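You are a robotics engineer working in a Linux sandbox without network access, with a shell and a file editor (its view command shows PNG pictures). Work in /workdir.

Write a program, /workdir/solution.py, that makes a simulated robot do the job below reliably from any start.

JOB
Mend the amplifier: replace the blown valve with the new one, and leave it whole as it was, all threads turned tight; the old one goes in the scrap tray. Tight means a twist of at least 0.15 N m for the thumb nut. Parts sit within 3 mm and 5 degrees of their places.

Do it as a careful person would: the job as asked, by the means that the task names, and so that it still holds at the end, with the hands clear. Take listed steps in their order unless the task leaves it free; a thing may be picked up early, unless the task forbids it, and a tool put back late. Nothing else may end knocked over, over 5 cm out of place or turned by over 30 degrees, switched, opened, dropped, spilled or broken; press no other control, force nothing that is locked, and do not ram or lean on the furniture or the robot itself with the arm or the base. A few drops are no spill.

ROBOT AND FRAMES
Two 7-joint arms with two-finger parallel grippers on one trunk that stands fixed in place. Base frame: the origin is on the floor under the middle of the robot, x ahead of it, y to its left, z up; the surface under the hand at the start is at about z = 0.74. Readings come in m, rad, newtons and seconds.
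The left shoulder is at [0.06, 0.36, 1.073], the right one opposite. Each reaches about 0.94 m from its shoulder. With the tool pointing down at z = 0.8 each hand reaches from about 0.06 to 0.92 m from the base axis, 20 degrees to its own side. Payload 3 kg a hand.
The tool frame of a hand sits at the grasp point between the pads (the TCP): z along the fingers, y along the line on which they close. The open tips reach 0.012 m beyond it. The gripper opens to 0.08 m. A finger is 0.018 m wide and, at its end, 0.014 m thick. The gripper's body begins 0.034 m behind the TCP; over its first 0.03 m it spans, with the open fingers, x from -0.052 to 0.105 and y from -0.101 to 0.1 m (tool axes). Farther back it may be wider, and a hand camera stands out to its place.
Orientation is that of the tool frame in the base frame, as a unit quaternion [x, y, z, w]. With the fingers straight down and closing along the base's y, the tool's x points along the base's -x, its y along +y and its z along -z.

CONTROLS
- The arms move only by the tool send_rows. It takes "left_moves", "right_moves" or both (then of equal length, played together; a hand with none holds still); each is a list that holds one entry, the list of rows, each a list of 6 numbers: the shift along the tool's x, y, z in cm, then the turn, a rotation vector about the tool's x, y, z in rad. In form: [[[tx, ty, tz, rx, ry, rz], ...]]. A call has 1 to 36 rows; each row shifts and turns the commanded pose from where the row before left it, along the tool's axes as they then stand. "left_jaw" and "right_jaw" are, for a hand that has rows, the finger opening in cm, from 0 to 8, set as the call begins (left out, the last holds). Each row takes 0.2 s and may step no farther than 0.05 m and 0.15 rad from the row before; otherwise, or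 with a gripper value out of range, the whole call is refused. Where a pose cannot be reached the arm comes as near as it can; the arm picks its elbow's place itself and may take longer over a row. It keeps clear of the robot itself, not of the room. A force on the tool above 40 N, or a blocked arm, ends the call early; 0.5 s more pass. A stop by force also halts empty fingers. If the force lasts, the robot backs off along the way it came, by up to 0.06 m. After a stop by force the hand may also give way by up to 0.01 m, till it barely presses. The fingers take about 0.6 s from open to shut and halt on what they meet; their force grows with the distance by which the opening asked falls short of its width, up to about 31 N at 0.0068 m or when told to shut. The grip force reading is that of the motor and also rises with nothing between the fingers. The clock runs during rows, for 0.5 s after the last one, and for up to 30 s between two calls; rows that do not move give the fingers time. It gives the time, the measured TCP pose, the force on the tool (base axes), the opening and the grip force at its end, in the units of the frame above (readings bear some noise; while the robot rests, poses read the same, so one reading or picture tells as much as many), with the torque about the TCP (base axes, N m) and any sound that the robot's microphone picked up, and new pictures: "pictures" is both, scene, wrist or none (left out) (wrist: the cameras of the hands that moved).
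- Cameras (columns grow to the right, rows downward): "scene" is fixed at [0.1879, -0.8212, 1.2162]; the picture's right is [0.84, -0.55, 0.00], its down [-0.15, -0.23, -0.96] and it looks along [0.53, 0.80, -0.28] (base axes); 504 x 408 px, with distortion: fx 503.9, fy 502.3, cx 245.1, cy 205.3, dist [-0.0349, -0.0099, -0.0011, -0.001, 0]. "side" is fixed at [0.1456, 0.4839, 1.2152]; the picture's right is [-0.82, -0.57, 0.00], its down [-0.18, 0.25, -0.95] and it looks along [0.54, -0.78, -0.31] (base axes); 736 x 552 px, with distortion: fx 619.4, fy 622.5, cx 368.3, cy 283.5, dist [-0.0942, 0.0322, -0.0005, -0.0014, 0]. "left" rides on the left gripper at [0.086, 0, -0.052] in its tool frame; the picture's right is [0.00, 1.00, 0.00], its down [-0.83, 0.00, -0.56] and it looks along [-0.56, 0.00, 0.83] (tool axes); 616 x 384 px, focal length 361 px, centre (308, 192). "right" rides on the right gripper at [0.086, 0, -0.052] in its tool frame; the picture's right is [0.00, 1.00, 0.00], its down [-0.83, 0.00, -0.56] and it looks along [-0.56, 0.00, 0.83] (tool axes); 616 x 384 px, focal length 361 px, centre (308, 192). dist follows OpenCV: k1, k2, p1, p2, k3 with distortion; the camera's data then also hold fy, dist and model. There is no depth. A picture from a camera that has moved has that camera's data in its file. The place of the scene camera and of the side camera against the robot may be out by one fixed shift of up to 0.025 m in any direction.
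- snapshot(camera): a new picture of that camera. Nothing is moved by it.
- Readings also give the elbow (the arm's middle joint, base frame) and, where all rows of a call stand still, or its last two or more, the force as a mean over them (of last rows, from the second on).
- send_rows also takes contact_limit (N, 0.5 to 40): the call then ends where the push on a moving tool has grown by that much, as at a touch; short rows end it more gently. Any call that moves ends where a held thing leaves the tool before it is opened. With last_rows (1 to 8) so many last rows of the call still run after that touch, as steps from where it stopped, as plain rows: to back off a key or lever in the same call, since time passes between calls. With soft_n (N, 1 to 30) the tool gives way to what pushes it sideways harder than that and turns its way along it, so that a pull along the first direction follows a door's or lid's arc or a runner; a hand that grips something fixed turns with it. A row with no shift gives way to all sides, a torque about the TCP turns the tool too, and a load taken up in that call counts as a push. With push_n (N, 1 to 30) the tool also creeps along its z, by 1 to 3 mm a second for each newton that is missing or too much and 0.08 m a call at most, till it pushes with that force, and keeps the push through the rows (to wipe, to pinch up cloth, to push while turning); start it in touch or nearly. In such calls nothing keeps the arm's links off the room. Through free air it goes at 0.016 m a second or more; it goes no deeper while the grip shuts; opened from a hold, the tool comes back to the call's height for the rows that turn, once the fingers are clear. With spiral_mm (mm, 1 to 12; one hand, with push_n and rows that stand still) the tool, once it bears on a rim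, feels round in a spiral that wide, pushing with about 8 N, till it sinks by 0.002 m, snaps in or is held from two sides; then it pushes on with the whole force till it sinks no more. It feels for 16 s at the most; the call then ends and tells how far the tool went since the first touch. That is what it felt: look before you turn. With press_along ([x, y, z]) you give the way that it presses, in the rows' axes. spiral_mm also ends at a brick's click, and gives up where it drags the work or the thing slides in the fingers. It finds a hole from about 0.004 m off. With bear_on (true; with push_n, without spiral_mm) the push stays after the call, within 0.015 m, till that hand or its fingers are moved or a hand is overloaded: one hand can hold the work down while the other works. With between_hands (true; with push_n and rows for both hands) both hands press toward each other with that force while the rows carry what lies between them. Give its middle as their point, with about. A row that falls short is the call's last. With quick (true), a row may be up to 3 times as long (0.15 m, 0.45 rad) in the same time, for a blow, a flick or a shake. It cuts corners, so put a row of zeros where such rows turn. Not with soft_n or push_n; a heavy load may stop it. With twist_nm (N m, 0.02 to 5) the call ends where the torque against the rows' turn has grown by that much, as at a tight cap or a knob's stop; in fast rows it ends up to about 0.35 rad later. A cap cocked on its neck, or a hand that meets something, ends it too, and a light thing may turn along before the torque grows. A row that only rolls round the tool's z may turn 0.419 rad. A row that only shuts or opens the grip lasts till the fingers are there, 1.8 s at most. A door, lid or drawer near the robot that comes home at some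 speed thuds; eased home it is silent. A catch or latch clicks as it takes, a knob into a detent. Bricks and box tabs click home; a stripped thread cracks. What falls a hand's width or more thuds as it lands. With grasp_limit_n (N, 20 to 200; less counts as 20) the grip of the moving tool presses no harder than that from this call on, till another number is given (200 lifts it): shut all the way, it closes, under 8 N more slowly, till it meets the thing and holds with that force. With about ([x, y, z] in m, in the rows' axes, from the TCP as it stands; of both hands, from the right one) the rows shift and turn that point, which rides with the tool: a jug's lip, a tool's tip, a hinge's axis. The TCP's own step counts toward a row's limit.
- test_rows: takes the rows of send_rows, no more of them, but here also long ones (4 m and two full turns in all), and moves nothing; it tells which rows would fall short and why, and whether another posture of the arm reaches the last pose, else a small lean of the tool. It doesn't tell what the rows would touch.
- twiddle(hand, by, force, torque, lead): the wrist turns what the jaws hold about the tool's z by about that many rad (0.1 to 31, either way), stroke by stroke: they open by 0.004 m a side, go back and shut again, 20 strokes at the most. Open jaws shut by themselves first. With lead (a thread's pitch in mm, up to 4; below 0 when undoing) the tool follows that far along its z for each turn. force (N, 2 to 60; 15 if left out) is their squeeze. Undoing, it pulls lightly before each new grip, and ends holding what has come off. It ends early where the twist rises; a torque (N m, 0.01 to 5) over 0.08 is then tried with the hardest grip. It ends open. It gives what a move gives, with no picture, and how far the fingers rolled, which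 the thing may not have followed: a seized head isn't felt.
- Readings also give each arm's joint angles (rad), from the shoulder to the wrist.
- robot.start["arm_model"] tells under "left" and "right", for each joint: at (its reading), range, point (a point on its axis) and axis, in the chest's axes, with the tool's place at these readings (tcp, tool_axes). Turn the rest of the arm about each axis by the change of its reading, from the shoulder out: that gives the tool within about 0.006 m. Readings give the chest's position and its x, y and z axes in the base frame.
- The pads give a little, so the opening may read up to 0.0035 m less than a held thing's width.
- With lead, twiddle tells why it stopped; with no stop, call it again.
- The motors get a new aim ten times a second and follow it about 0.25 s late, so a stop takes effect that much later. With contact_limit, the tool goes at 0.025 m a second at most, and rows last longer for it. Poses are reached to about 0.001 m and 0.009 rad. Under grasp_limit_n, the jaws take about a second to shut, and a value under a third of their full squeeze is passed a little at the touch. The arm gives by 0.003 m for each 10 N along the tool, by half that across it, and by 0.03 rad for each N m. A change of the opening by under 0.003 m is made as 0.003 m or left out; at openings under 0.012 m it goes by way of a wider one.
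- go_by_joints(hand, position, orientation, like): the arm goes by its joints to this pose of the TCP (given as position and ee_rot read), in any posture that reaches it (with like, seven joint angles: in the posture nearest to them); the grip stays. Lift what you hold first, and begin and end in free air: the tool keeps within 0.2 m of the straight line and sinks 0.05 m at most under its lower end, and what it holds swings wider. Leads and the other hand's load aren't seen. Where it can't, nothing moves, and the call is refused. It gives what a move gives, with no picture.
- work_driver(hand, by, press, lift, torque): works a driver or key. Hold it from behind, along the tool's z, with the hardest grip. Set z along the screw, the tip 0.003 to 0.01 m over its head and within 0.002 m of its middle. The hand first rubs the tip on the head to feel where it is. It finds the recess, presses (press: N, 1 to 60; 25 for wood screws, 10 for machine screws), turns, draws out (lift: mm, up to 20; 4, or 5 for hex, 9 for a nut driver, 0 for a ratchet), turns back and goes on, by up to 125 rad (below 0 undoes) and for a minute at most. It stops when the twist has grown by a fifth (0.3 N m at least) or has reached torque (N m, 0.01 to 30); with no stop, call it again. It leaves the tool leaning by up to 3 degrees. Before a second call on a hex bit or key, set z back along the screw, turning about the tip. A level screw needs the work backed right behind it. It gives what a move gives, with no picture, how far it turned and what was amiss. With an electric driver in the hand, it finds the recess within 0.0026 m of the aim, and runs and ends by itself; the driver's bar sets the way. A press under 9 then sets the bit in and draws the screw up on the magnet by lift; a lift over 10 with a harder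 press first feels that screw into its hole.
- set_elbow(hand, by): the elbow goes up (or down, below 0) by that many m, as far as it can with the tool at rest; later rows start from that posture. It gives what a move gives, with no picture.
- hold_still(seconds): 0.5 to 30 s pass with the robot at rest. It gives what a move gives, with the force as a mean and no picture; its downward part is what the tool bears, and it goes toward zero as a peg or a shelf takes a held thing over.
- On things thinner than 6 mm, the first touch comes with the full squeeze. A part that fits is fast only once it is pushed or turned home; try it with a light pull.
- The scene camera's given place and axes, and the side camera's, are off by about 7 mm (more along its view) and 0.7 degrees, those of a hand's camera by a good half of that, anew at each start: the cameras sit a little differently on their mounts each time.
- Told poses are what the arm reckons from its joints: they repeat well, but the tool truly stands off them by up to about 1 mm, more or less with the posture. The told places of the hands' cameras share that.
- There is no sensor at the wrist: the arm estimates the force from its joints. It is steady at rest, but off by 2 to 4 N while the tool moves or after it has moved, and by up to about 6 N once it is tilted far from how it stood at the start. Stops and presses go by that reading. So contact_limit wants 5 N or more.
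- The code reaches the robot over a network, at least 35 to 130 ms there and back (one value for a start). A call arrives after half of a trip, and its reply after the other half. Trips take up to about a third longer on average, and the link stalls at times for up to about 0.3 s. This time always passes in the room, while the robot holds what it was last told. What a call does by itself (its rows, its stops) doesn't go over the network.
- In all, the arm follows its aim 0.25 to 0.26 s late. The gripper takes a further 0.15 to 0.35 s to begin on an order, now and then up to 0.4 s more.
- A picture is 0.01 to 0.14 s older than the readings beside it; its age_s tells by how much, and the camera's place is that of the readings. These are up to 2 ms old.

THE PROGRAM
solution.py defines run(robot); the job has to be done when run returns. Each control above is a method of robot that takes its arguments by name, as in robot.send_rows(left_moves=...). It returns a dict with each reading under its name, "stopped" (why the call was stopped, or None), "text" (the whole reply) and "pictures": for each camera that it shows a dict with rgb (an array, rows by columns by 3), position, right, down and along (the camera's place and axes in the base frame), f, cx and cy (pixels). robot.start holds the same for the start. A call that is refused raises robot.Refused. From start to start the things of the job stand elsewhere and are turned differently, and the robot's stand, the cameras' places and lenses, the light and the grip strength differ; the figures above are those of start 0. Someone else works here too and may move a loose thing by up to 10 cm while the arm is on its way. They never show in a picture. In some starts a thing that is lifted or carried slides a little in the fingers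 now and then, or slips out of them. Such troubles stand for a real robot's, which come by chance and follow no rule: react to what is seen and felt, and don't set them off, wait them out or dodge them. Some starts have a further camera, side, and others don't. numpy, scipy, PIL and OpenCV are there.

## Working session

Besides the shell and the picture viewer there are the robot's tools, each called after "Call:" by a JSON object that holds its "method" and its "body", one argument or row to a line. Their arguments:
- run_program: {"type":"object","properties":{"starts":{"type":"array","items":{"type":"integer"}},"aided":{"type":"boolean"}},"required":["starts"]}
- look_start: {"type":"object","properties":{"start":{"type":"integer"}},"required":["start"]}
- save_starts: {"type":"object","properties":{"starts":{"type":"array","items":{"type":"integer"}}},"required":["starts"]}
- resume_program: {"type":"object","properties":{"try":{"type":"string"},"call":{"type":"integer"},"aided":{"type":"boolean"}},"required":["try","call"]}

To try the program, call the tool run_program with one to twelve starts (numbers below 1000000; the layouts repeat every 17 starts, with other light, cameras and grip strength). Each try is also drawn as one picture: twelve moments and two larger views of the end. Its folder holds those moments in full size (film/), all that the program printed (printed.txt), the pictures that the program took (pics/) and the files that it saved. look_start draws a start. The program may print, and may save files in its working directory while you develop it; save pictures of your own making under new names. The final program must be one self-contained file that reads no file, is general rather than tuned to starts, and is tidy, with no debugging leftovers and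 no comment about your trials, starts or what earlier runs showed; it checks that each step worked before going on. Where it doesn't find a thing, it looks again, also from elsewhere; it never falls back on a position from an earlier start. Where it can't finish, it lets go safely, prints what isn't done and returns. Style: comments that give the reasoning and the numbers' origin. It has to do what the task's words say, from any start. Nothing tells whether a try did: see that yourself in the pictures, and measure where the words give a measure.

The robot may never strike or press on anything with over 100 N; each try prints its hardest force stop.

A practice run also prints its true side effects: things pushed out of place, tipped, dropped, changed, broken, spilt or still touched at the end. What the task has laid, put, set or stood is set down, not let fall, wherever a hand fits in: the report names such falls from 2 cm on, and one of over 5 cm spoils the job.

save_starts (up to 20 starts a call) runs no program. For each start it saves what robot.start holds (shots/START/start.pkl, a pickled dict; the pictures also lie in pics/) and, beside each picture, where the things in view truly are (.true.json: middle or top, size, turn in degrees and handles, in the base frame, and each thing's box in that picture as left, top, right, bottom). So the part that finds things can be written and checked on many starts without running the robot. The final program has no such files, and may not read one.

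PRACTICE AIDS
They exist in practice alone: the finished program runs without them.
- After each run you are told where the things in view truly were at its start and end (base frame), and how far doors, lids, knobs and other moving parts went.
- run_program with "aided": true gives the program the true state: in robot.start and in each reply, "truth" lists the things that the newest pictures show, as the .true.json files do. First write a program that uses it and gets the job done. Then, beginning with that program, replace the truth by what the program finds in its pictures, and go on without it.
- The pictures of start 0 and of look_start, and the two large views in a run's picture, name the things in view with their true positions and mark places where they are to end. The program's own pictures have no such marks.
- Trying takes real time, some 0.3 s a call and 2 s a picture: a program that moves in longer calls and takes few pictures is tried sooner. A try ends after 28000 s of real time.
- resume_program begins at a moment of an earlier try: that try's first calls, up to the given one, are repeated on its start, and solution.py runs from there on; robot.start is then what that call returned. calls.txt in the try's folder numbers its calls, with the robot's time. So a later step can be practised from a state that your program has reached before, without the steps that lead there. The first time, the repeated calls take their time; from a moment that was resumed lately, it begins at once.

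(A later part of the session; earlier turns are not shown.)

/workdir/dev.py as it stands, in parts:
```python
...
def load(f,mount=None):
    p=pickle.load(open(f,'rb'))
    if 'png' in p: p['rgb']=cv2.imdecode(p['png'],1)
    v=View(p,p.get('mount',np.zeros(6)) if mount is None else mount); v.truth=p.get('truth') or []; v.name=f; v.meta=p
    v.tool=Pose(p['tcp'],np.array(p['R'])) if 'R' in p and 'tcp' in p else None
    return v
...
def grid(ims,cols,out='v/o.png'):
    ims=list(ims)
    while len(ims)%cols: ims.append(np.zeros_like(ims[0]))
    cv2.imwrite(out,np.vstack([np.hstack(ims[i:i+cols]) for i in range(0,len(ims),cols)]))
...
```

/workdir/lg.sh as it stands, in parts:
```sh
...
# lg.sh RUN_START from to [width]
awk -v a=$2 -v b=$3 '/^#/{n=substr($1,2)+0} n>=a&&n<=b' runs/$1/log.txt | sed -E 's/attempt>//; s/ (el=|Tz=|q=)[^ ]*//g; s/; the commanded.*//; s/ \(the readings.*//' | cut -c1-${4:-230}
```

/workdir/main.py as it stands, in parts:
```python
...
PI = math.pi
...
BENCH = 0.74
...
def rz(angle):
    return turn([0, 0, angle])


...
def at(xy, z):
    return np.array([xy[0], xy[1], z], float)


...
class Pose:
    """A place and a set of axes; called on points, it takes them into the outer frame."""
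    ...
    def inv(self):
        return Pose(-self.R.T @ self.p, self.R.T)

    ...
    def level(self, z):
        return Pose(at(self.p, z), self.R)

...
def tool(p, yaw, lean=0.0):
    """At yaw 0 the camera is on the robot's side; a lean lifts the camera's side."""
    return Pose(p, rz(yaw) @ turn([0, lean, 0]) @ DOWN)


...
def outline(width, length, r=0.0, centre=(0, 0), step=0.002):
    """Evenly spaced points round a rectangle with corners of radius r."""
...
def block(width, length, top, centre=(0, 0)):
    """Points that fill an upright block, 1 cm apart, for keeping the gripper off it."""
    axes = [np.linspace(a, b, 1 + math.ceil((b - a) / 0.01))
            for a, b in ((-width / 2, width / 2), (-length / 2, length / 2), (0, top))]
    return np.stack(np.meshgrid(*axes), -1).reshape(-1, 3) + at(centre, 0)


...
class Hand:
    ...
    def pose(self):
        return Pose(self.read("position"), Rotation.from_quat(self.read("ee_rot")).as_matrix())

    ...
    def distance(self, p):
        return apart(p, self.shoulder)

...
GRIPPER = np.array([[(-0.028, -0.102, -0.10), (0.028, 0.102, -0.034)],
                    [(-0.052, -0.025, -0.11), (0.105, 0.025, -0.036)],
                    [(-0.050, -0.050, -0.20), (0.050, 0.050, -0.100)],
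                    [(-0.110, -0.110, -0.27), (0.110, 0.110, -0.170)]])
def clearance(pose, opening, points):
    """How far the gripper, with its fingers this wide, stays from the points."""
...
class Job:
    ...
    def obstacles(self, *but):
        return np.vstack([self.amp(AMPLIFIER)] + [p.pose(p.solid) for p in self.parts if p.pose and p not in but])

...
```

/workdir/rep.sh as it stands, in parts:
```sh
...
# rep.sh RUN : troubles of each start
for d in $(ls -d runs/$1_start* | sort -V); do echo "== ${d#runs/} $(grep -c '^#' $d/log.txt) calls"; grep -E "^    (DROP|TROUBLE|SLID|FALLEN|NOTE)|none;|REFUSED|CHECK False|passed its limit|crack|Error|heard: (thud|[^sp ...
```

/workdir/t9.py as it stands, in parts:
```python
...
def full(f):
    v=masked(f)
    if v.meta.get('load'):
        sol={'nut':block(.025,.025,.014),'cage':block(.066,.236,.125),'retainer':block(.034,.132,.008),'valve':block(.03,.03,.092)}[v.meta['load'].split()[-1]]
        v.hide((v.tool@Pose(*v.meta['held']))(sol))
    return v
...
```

```bash
cd /workdir; n=$(grep -n "DROP retainer's nut \[0.3165" runs/031_start10/log.txt | cut -d: -f1); awk -v n=$n 'NR>n-75 && NR<n+60' runs/031_start10/log.txt | grep -v -E ">move  p|>move jaw|swing|REACH" | sed -E 's/attempt>//; s/ (el=|Tz=|q=|q7=|g=)[^ ]*//g; s/; the commanded.*//' | cut -c1-190 | head -60; grep "left the tool" runs/031*/log.txt | wc -l; grep -c DROP runs/031*/log.txt | awk -F: '{s+=$2} END{print s}'
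```

```text
    SLID retainer's nut #843 d>bring_over_seat>carry>travel>rise>move z=0.935 d=[-30.4, -49.8, 180.6] tilt -0->-0 o=0.0
    TROUBLE the retainer's nut slipped out of the fingers
#844 t=1306 l back_off>grip jaw=4.0 p=[0.4098, 0.4307, 0.9348] yaw=-0.006 F=[2.1, -2.0, -0.1] o=0.0399 
#845 t=1308 l back_off  p=[0.4098, 0.4309, 0.985] yaw=-0.006 F=[3.0, -2.0, 1.7] o=0.0399 
#849 t=1313 PIC p112_left_views-watch.pkl
#852 t=1316 PIC p113_left_views-watch.pkl
#855 t=1320 PIC p114_left_views-watch.pkl
#858 t=1325 PIC p115_left_views-watch.pkl
#861 t=1328 PIC p116_left_views-watch.pkl
#864 t=1333 PIC p117_left_views-watch.pkl
#867 t=1356 l do_up>hand_for>find_fallen>triangulate>views>watch>travel>lower contact_limit=10 p=[0.2991, 0.5261, 0.8436] yaw=-0.220 F=[1.1, -1.6, 0.4] o=0.0801 
#869 t=1357 PIC p118_left_views-watch.pkl
#874 t=1367 l do_up>hand_for>find_fallen>triangulate>views>watch>travel>lower contact_limit=10 p=[0.2862, 0.4959, 0.877] yaw=0.681 F=[2.5, -0.6, 1.7] o=0.0801 
#876 t=1368 PIC p119_left_views-watch.pkl
#881 t=1379 l do_up>hand_for>find_fallen>triangulate>views>watch>travel>lower contact_limit=10 p=[0.3094, 0.5405, 0.8426] yaw=-1.122 F=[2.2, -1.6, 0.8] o=0.0801 
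#883 t=1380 PIC p120_left_views-watch.pkl
    FALLEN retainer's nut at [0.3166, 0.5229, 0.747] yaw -0.0 tilt 0.0 ERR [-0.4, -0.1, 0.0] yaw -170.0 truetilt 180
#888 t=1384 PIC p121_left_views-watch.pkl
    SIGHT retainer's nut at [0.3154, 0.5239, 0.747] yaw -0.0 tilt 0.0 ERR [-1.6, 0.9, 0.0] yaw -170.0 truetilt 180
#892 t=1396 l do_up>take>fetch>travel>lower contact_limit=10 p=[0.3157, 0.5242, 0.7943] yaw=-0.522 F=[0.2, -0.8, 1.6] o=0.044 
#894 t=1397 PIC p122_left_take-fetch.pkl
    SIGHT retainer's nut at [0.3164, 0.523, 0.747] yaw -0.0 tilt 0.0 ERR [-0.6, -0.0, 0.0] yaw -170.0 truetilt 180 UPTURNED
#896 t=1400 l do_up>take>fetch>close_on>lower contact_limit=8 p=[0.3163, 0.523, 0.7538] yaw=-0.524 F=[2.5, -0.9, 0.8] o=0.044 
#897 t=1402 l do_up>take>fetch>close_on>grip jaw=0 p=[0.3164, 0.523, 0.7538] yaw=-0.524 F=[2.5, -0.8, 0.7] o=0.0235 
#898 t=1403 l do_up>take>fetch>grip_across>release>grip jaw=4.4 p=[0.3164, 0.523, 0.7538] yaw=-0.524 F=[2.5, -0.8, 0.8] o=0.0435 
#905 t=1419 l do_up>take>fetch>grip_across>travel>lower contact_limit=10 p=[0.3161, 0.5231, 0.7948] yaw=1.047 F=[1.3, -1.8, 1.1] o=0.0435 
#910 t=1424 l do_up>take>fetch>grip_across>close_on>lower contact_limit=8 p=[0.3165, 0.5235, 0.7541] yaw=1.049 F=[1.3, -0.1, 0.6] o=0.0435 
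#911 t=1426 l do_up>take>fetch>grip_across>close_on>grip jaw=0 p=[0.3165, 0.5234, 0.7541] yaw=1.049 F=[1.1, -0.2, 0.8] o=0.0236 
#912 t=1426 PIC p123_left_lift-note_hold.pkl
    HOLD retainer's nut at [0.3163, 0.5231, 0.7475] yaw 0.0 tilt 0.0 ERR [0.3, 0.1, 0.5] yaw -170.0 truetilt 180 sup0 0.60
#913 t=1428 l do_up>take>fetch>lift  p=[0.3162, 0.523, 0.7687] yaw=1.049 F=[1.7, -0.7, 0.3] o=0.0236 
    SPOT retainer's nut [0.46, -0.16, 0.74] 0.0
    DROP retainer's nut [0.3165, 0.5231, 0.9471] carry>travel>rise>move [([0.321, 0.526, 0.747], 180), ([0.44, 0.38, 0.747], 0), ([0.498, 0.101, 0.747], 0)]
    SLID retainer's nut #918 up>take>turn_over>carry>travel>rise>move z=0.947 d=[-5.1, -2.3, 192.4] tilt 180->180 o=0.0
    TROUBLE the retainer's nut slipped out of the fingers
#919 t=1436 l back_off>grip jaw=4.0 p=[0.3165, 0.5231, 0.9471] yaw=1.049 F=[1.5, -1.4, 0.5] o=0.0399 
#920 t=1438 l back_off  p=[0.316, 0.5234, 0.9959] yaw=1.049 F=[2.0, -2.9, -0.7] o=0.0399 
#924 t=1442 PIC p124_left_views-watch.pkl
    TROUBLE the left hand did not get to [0.24  0.461 1.012]: out of reach
#936 t=1451 PIC p125_left_views-watch.pkl
#939 t=1457 l do_up>hand_for>find_fallen>triangulate>views>watch>travel>lower contact_limit=10 p=[0.2368, 0.5453, 0.9463] yaw=-0.216 F=[2.6, -3.0, 0.5] o=0.0801 
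#941 t=1458 PIC p126_left_views-watch.pkl
#949 t=1467 l do_up>hand_for>find_fallen>triangulate>views>watch>travel>lower contact_limit=10 p=[0.2561, 0.4733, 0.9714] yaw=0.688 F=[1.0, -1.5, 0.3] o=0.0801 
    TROUBLE something is in the way at [0.254 0.472 0.946]
    TROUBLE the left hand did not get to [0.254 0.472 1.012]: out of reach
    FALLEN retainer's nut at [0.3242, 0.5259, 0.738] yaw -0.0 tilt 0.0 ERR [3.2, -0.1, -9.0] yaw -169.0 truetilt 180
    TROUBLE the left hand did not get to [0.253 0.471 1.012]: out of reach
    TROUBLE the left hand did not get to [0.254 0.471 1.012]: out of reach
    TROUBLE the left hand did not get to [0.253 0.471 1.012]: out of reach
3
32
```

```bash
cd /workdir; python3 - <<'E'
import pickle,numpy as np,glob
np.set_printoptions(precision=3,suppress=True)
s=pickle.load(open(sorted(glob.glob('shots/*/start.pkl'))[0],'rb'))
m=s['arm_model']['left']
print(m.keys() if hasattr(m,'keys') else type(m))
R=np.array(m['tool_axes']); t=np.array(m['tcp'])
for j in m['joints']: print(j['at'],j['range'],'pt',(np.array(j['point'])-t)@R.T,'ax',np.array(j['axis'])@R.T)
E
grep -c -E "SIGHT.*(nut|retainer|cage|valve) none" runs/030*/log.txt runs/026*/log.txt | tr '\n' ' '; ls runs/031_start5/film
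```

```text
dict_keys(['at', 'range', 'point', 'axis', 'slides', 'tcp', 'tool_axes'])
runs/030_start100/log.txt:1 runs/030_start101/log.txt:0 runs/030_start102/log.txt:0 runs/030_start103/log.txt:0 runs/030_start104/log.txt:1 runs/030_start105/log.txt:0 runs/030_start106/log.txt:2 runs/030_start107/log.txt:0 runs/030_start108/log.txt:0 runs/030_start109/log.txt:2 runs/030_start110/log.txt:0 runs/030_start111/log.txt:0 runs/026_start1/log.txt:0 runs/026_start10/log.txt:15 runs/026_start11/log.txt:2 runs/026_start12/log.txt:0 runs/026_start13/log.txt:1 runs/026_start14/log.txt:0 runs/026_start15/log.txt:0 runs/026_start3/log.txt:1 runs/026_start4/log.txt:13 runs/026_start5/log.txt:3 runs/026_start8/log.txt:0 runs/026_start9/log.txt:7 00_0s.png
01_23s.png
02_39s.png
03_67s.png
04_91s.png
05_109s.png
06_138s.png
07_171s.png
08_237s.png
09_295s.png
10_346s.png
11_403s.pngTraceback (most recent call last):
  File "<stdin>", line 7, in <module>
KeyError: 'joints'
```

View /workdir/runs/031_start6/film.png

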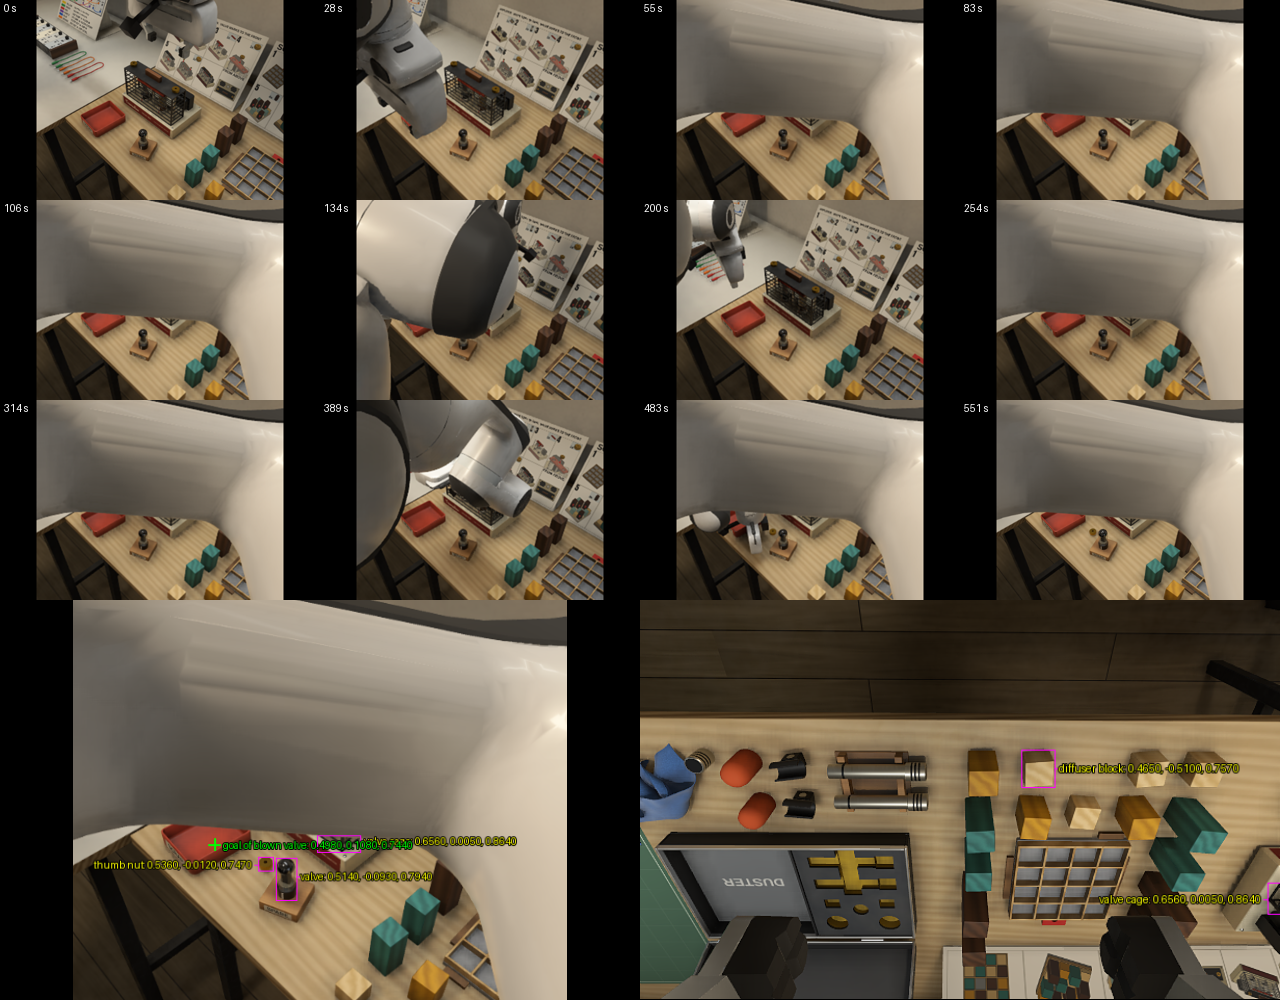

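```bash
cd /workdir; python3 - <<'E'
import pickle,numpy as np,glob
np.set_printoptions(precision=3,suppress=True)
s=pickle.load(open(sorted(glob.glob('shots/*/start.pkl'))[0],'rb'))
for h in ('left','right'):
  m=s['arm_model'][h]
  R=np.array(m['tool_axes']); t=np.array(m['tcp']); print(R,t,s[h+'_ee_rot'])
  for a,r,p,x in zip(m['at'],m['range'],m['point'],m['axis']): print(a,r,'pt',(np.array(p)-t)@R.T,'ax',np.array(x)@R.T)
E
cat t21.py; ls runs/030_start104/pics | head -5; ls runs/030_start104/film
```

```text
[[-1.     0.001  0.   ]
 [ 0.001  1.     0.   ]
 [ 0.     0.    -1.   ]] [0.334 0.037 0.094] [0.001, 1.0, 0.0, 0.0]
0.68923 [-2.86234, 2.86234] pt [0.274 0.323 0.094] ax [ 0. -0.  1.]
-0.43616 [-1.72788, 1.72788] pt [0.274 0.323 0.094] ax [-0.635  0.773  0.   ]
0.1508 [-2.86234, 2.86234] pt [ 0.377  0.407 -0.192] ax [-0.326 -0.269  0.906]
2.26491 [0.10472, 3.03687] pt [ 0.328  0.351 -0.227] ax [-0.733  0.677 -0.063]
0.06562 [-2.86234, 2.86234] pt [ 0.061  0.064 -0.207] ax [ 0.668  0.698 -0.258]
1.30935 [-0.57596, 3.12414] pt [ 0.061  0.064 -0.207] ax [-0.723  0.691  0.   ]
0.80774 [-3.64774, 2.07694] pt [ 0.   0.  -0.1] ax [-0.  0. -1.]
[[-1.    -0.001 -0.001]
 [-0.001  1.     0.   ]
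 [ 0.001  0.    -1.   ]] [ 0.446 -0.307  0.039] [-0.001, 1.0, 0.0, 0.0]
0.03962 [-2.86234, 2.86234] pt [ 0.386 -0.052  0.039] ax [-0.001  0.    -1.   ]
-0.52081 [-1.72788, 1.72788] pt [ 0.386 -0.052  0.039] ax [0.039 0.999 0.   ]
0.0843 [-2.86234, 2.86234] pt [ 0.543 -0.058 -0.235] ax [ 0.497 -0.019 -0.868]
2.47767 [0.10472, 3.03687] pt [ 0.472 -0.049 -0.276] ax [0.112 0.993 0.042]
0.04555 [-2.86234, 2.86234] pt [ 0.088 -0.008 -0.207] ax [-0.922  0.088  0.378]
1.18298 [-0.57596, 3.12414] pt [ 0.088 -0.008 -0.207] ax [0.095 0.995 0.   ]
0.09477 [-3.64774, 2.07694] pt [-0.   0.  -0.1] ax [-0. -0.  1.]
from dev import *
import sys,time,os
class R: 
    Refused=KeyError
    start={f'{h}_{k}':v for h in('left','right') for k,v in (('position',[0,0,1]),('ee_rot',[0,1,0,0]))}
def build(run):
    j=Job(R()); X,Y=j.X,j.Y
    fs=sorted(glob.glob(f'runs/{run}/p00*survey.pkl')); acc=np.zeros((*X.shape,3)); wsum=np.zeros(X.shape)
    for f in fs:
        v=masked(f); j.bare|=bare_bench(v,X,Y)
        px=v.project(np.stack([X,Y,0*X+BENCH],-1)); w=v.sample(v.usable,px)/(0.003+(X-v.camera.p[0])**2+(Y-v.camera.p[1])**2)**4
        acc+=v.sample(v.rgb,px)*w[...,None]; wsum+=w
    if not os.path.exists(f'v/b{run}.pkl'):
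        best={}
        for f in fs:
            v=masked(f); m=at(v.tool.p+[0.15,0,0],BENCH)
            for key,found in (('a',j.search_amp(v,m,0.35)),('t',[t for t in search(v,TRAY,m,0.35) if t.score>0.55]),('s',search_spare(v,m,0.35))):
                if found and (key not in best or found[0].score>best[key].score): best[key]=found[0]
        pickle.dump({k:Pose(p.p,p.R) for k,p in best.items()},open(f'v/b{run}.pkl','wb'))
    b=pickle.load(open(f'v/b{run}.pkl','rb')); j.amp,j.tray.pose,j.spare.pose=b['a'],b['t'],b['s']
    for p in j.parts:
        if p.seated: p.pose=j.amp@p.seat
    for h in j.hands:
        if min(h.distance(p.pose.p) for p in j.cage_nuts)<REACH: h.amp=j.amp
    j.map_bench()
    return j,(acc/np.maximum(wsum,1e-9)[...,None])[:,:,::-1].astype(np.uint8).copy()
def draw(run,k=2.5):
    j,im=build(run); im=cv2.resize(im,None,fx=k,fy=k)
    P=lambda p:(int((p[1]+0.7)*200*k),int((p[0]-0.2)*200*k))
    for m,c in ((j.inland>0,(0,255,0)),(j.bare,(255,255,255))):
        b=cv2.resize(m.astype(np.uint8),None,fx=k,fy=k,interpolation=0); cv2.drawContours(im,cv2.findContours(b,cv2.RETR_LIST,cv2.CHAIN_APPROX_NONE)[0],-1,c,1)
    for p in j.clutter: cv2.circle(im,P(p),1,(255,0,255),-1)
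    for h in j.hands: cv2.circle(im,P(h.shoulder),int(REACH*200*k),(255,0,0) if h.side>0 else (0,0,255),1)
    t0=time.time()
    try:
        j.plan_spots()
        for p in (j.retainer,*j.nuts,j.cage):
            h=j.nearest(p.pose.p,p.spot.p)
            cv2.polylines(im,[cv2.convexHull(np.array([P(q) for q in p.spot(p.solid)]))],True,(255,0,0) if h.side>0 else (0,0,255),2); cv2.line(im,P(p.pose.p),P(p.spot.p),(255,255,0),1)
        print(run,j.nplans if hasattr(j,"nplans") else "",[h.name for h in j.hands if h.amp],round(time.time()-t0,1),[round(apart(p.pose.p,p.spot.p),2) for p in (j.cage,j.retainer,*j.nuts)],[round(float(p.spot.merit),3) for p in (j.cage,j.retainer,*j.nuts)])
    except Trouble as x: print(run,x)
    im=im[::-1,::-1][:,int(40*k):int(250*k)].copy(); cv2.putText(im,run,(5,20),0,0.6,(0,255,255),2); return im
if __name__=='__main__':
    grid([draw(r,1.9) for r in sys.argv[1:]],4)
000_left.json
000_left.png
000_right.json
000_right.png
000_scene.json
00_0s.png
01_45s.png
02_88s.png
03_145s.png
04_250s.png
05_388s.png
06_545s.png
07_752s.png
08_926s.png
09_1144s.png
10_1338s.png
11_1491s.png
```

View /workdir/runs/031_start6/film/09_389s.png

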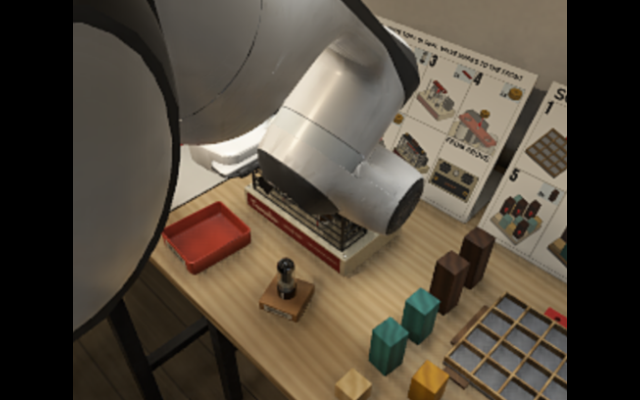

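```bash
cd /workdir; python3 - <<'E'
import cv2,glob,numpy as np
fs=['start0/pics/000_side.png','start0/pics/000_scene.png']+sorted(glob.glob('runs/031_start6/film/*'))[1:2]+sorted(glob.glob('runs/031_start6/film/*'))[6:7]
ims=[cv2.resize(cv2.imread(f),(640,450)) for f in fs]
cv2.imwrite('v/o.png',np.vstack([np.hstack(ims[:2]),np.hstack(ims[2:])]))
E
ls runs/030_start104/p*_scene* runs/*/p*_side* 2>/dev/null | head; ls v | head -60 | tr '\n' ' '
```

```text
runs/013_start0/p003_side_tray.pkl
runs/013_start0/p015_side_held.pkl
runs/030_start104/p088_scene_.pkl
a.png all_right.png b0.pkl b020_start0.pkl b020_start2.pkl b020_start6.pkl b022_start7.pkl b026_start1.pkl b026_start10.pkl b026_start11.pkl b026_start12.pkl b026_start13.pkl b026_start14.pkl b026_start15.pkl b026_start3.pkl b026_start4.pkl b026_start5.pkl b026_start8.pkl b026_start9.pkl b1.pkl b10.pkl b2.pkl b3.pkl b4.pkl b6.pkl b7.pkl o.png s0.txt s0_scene.png s0_side.png s1.txt t24.pkl 
```

View /workdir/v/o.png

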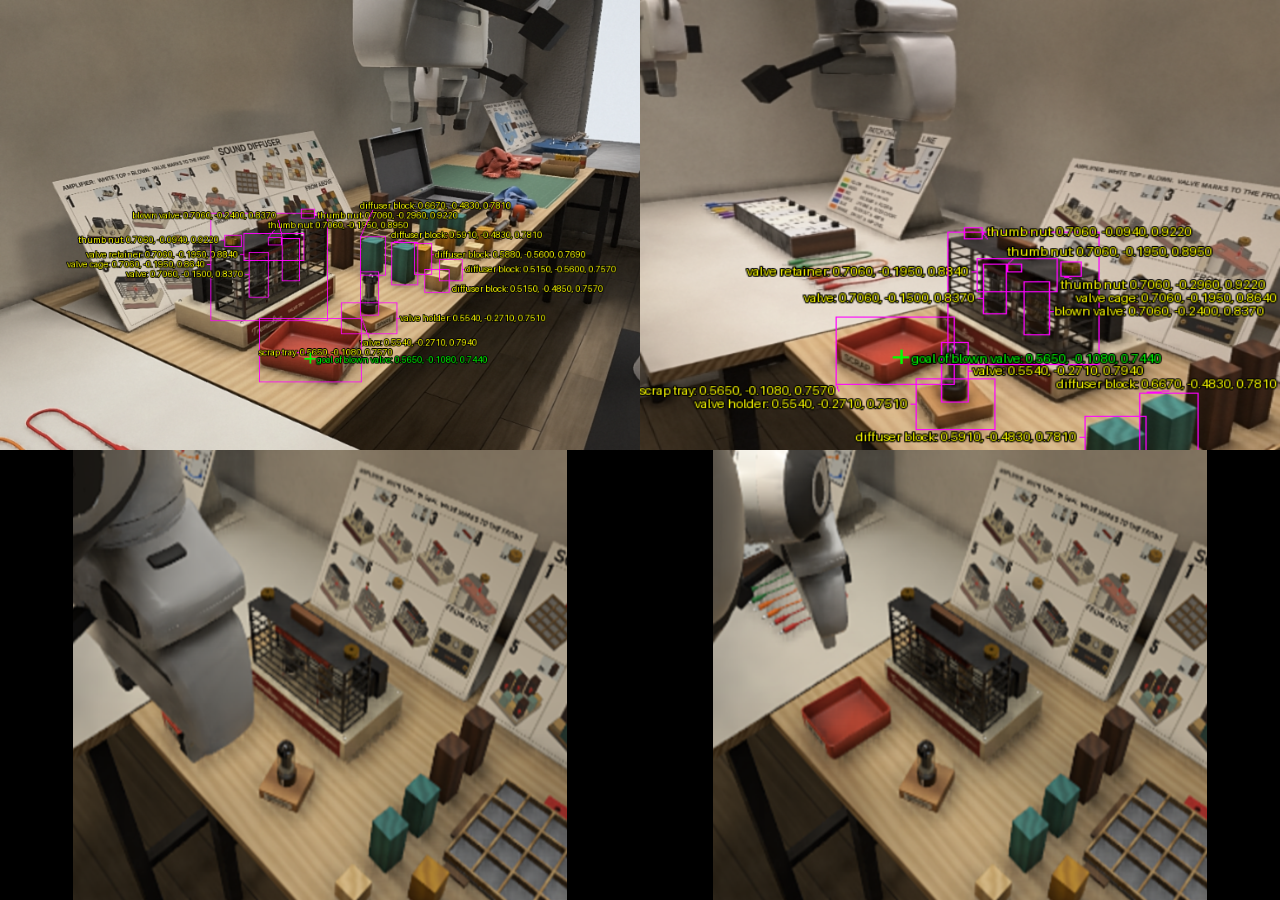

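```bash
cd /workdir; cat > t34.py <<'E'
from dev import *
import sys
from scipy.spatial import cKDTree
class R: 
    Refused=KeyError
    start={f'{h}_{k}':v for h in('left','right') for k,v in (('position',[0,0,1]),('ee_rot',[0,1,0,0]))}
def job(run,k):
    st=pickle.load(open(f'runs/{run}/state{k:02d}.st','rb')); j=Job(R()); j.__dict__.update(st['job'])
    for o,d in zip(j.hands+j.parts,st['hands']+st['parts']): o.__dict__.update(d)
    return j
HAND=GRIPPER[:3]
JOINT=np.array([[(-0.045,-0.056,-0.29),(0.14,0.056,-0.156)],[(0.035,-0.13,-0.27),(0.14,0.13,-0.156)]])
def gap(local,boxes): return min(np.sqrt((np.maximum(np.maximum(l-local,local-h),0)**2).sum(1).min(initial=1)) for l,h in boxes)
def clear2(pose,opening,pts,sh):
    fingers=[((-0.01,y-0.008,-0.034),(0.01,y+0.008,0.012)) for y in (-opening/2-0.008,opening/2+0.008)]
    loc=pose.inv()(pts); s=pose.inv()(at(sh,1.07)); a=math.atan2(s[1],s[0])
    return min(gap(loc,[*HAND,*np.array(fingers)]),gap(loc@rz(a),JOINT))
def shell(p): 
    t=cKDTree(p); n=np.array([len(x) for x in t.query_ball_point(p,0.0102)]); return p[n<7]
def modes(j,pts,xy):
    near=pts[(pts[:,2]>BENCH+0.003)&(np.hypot(*(pts[:,:2]-xy).T)<0.2)]; P=Pose(at(xy,BENCH))
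    if len(near) and np.hypot(*(near[:,:2]-xy).T).min()<0.0125: return -1
    sh=min(j.hands,key=lambda h:h.distance(xy)).shoulder
    if any(clearance(P@tool((0,0,.014),y),.044,near)>0.002 for y in np.arange(12)*PI/6): return 0
    Y=np.arange(24)*PI/12
    if any(clear2(P@tool((0,0,.014),y),.034,near,sh)>0.002 for y in Y): return 1
    for lean in (-.2,.2,-.38,.4,.55,.7):
        if any(clear2(P@tool((0,0,.0155),y,lean),.034,near,sh)>0.002 for y in Y): return 2
    return 3
if __name__=='__main__':
    ims=[]
    for run in sys.argv[1:]:
        j=job(run,1); j.tray.solid=np.vstack([np.c_[outline(.13,.11,.012,step=.008),np.full(len(outline(.13,.11,.012,step=.008)),z)] for z in (.004,.02,.035)])
        pts=np.vstack([shell(j.obstacles()),j.spare.pose.level(BENCH)(block(.07,.07,.022))]); s=0.0125
        xs=np.arange(.42,.85,s); ys=j.amp.p[1]+np.arange(-.27,.33,s)
        M=np.array([[modes(j,pts,np.array([x,y])) for y in ys] for x in xs])
        col=np.array([(255,255,255),(0,255,0),(0,220,255),(0,0,255),(60,60,60)],np.uint8)[M]
        for p in j.nuts: col[tuple(np.clip([round((p.spot.p[0]-xs[0])/s),round((p.spot.p[1]-ys[0])/s)],0,np.array(M.shape)-1))]=(255,0,0)
        print(run,[(M==k).sum() for k in range(4)]); ims.append(cv2.resize(col[::-1,::-1],None,fx=8,fy=8,interpolation=0))
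    grid([cv2.resize(i,(384,280),interpolation=0) for i in ims],3)
E
time python3 t34.py 031_start0 031_start1 031_start4 031_start6 031_start7 031_start9
```

```text
031_start0 [np.int64(854), np.int64(92), np.int64(173), np.int64(122)]
031_start1 [np.int64(857), np.int64(87), np.int64(203), np.int64(90)]
031_start4 [np.int64(878), np.int64(84), np.int64(161), np.int64(120)]
031_start6 [np.int64(825), np.int64(87), np.int64(205), np.int64(126)]
031_start7 [np.int64(805), np.int64(106), np.int64(220), np.int64(110)]
031_start9 [np.int64(963), np.int64(96), np.int64(147), np.int64(93)]
real	1m12.021s
user	1m12.002s
sys	0m0.071s
```

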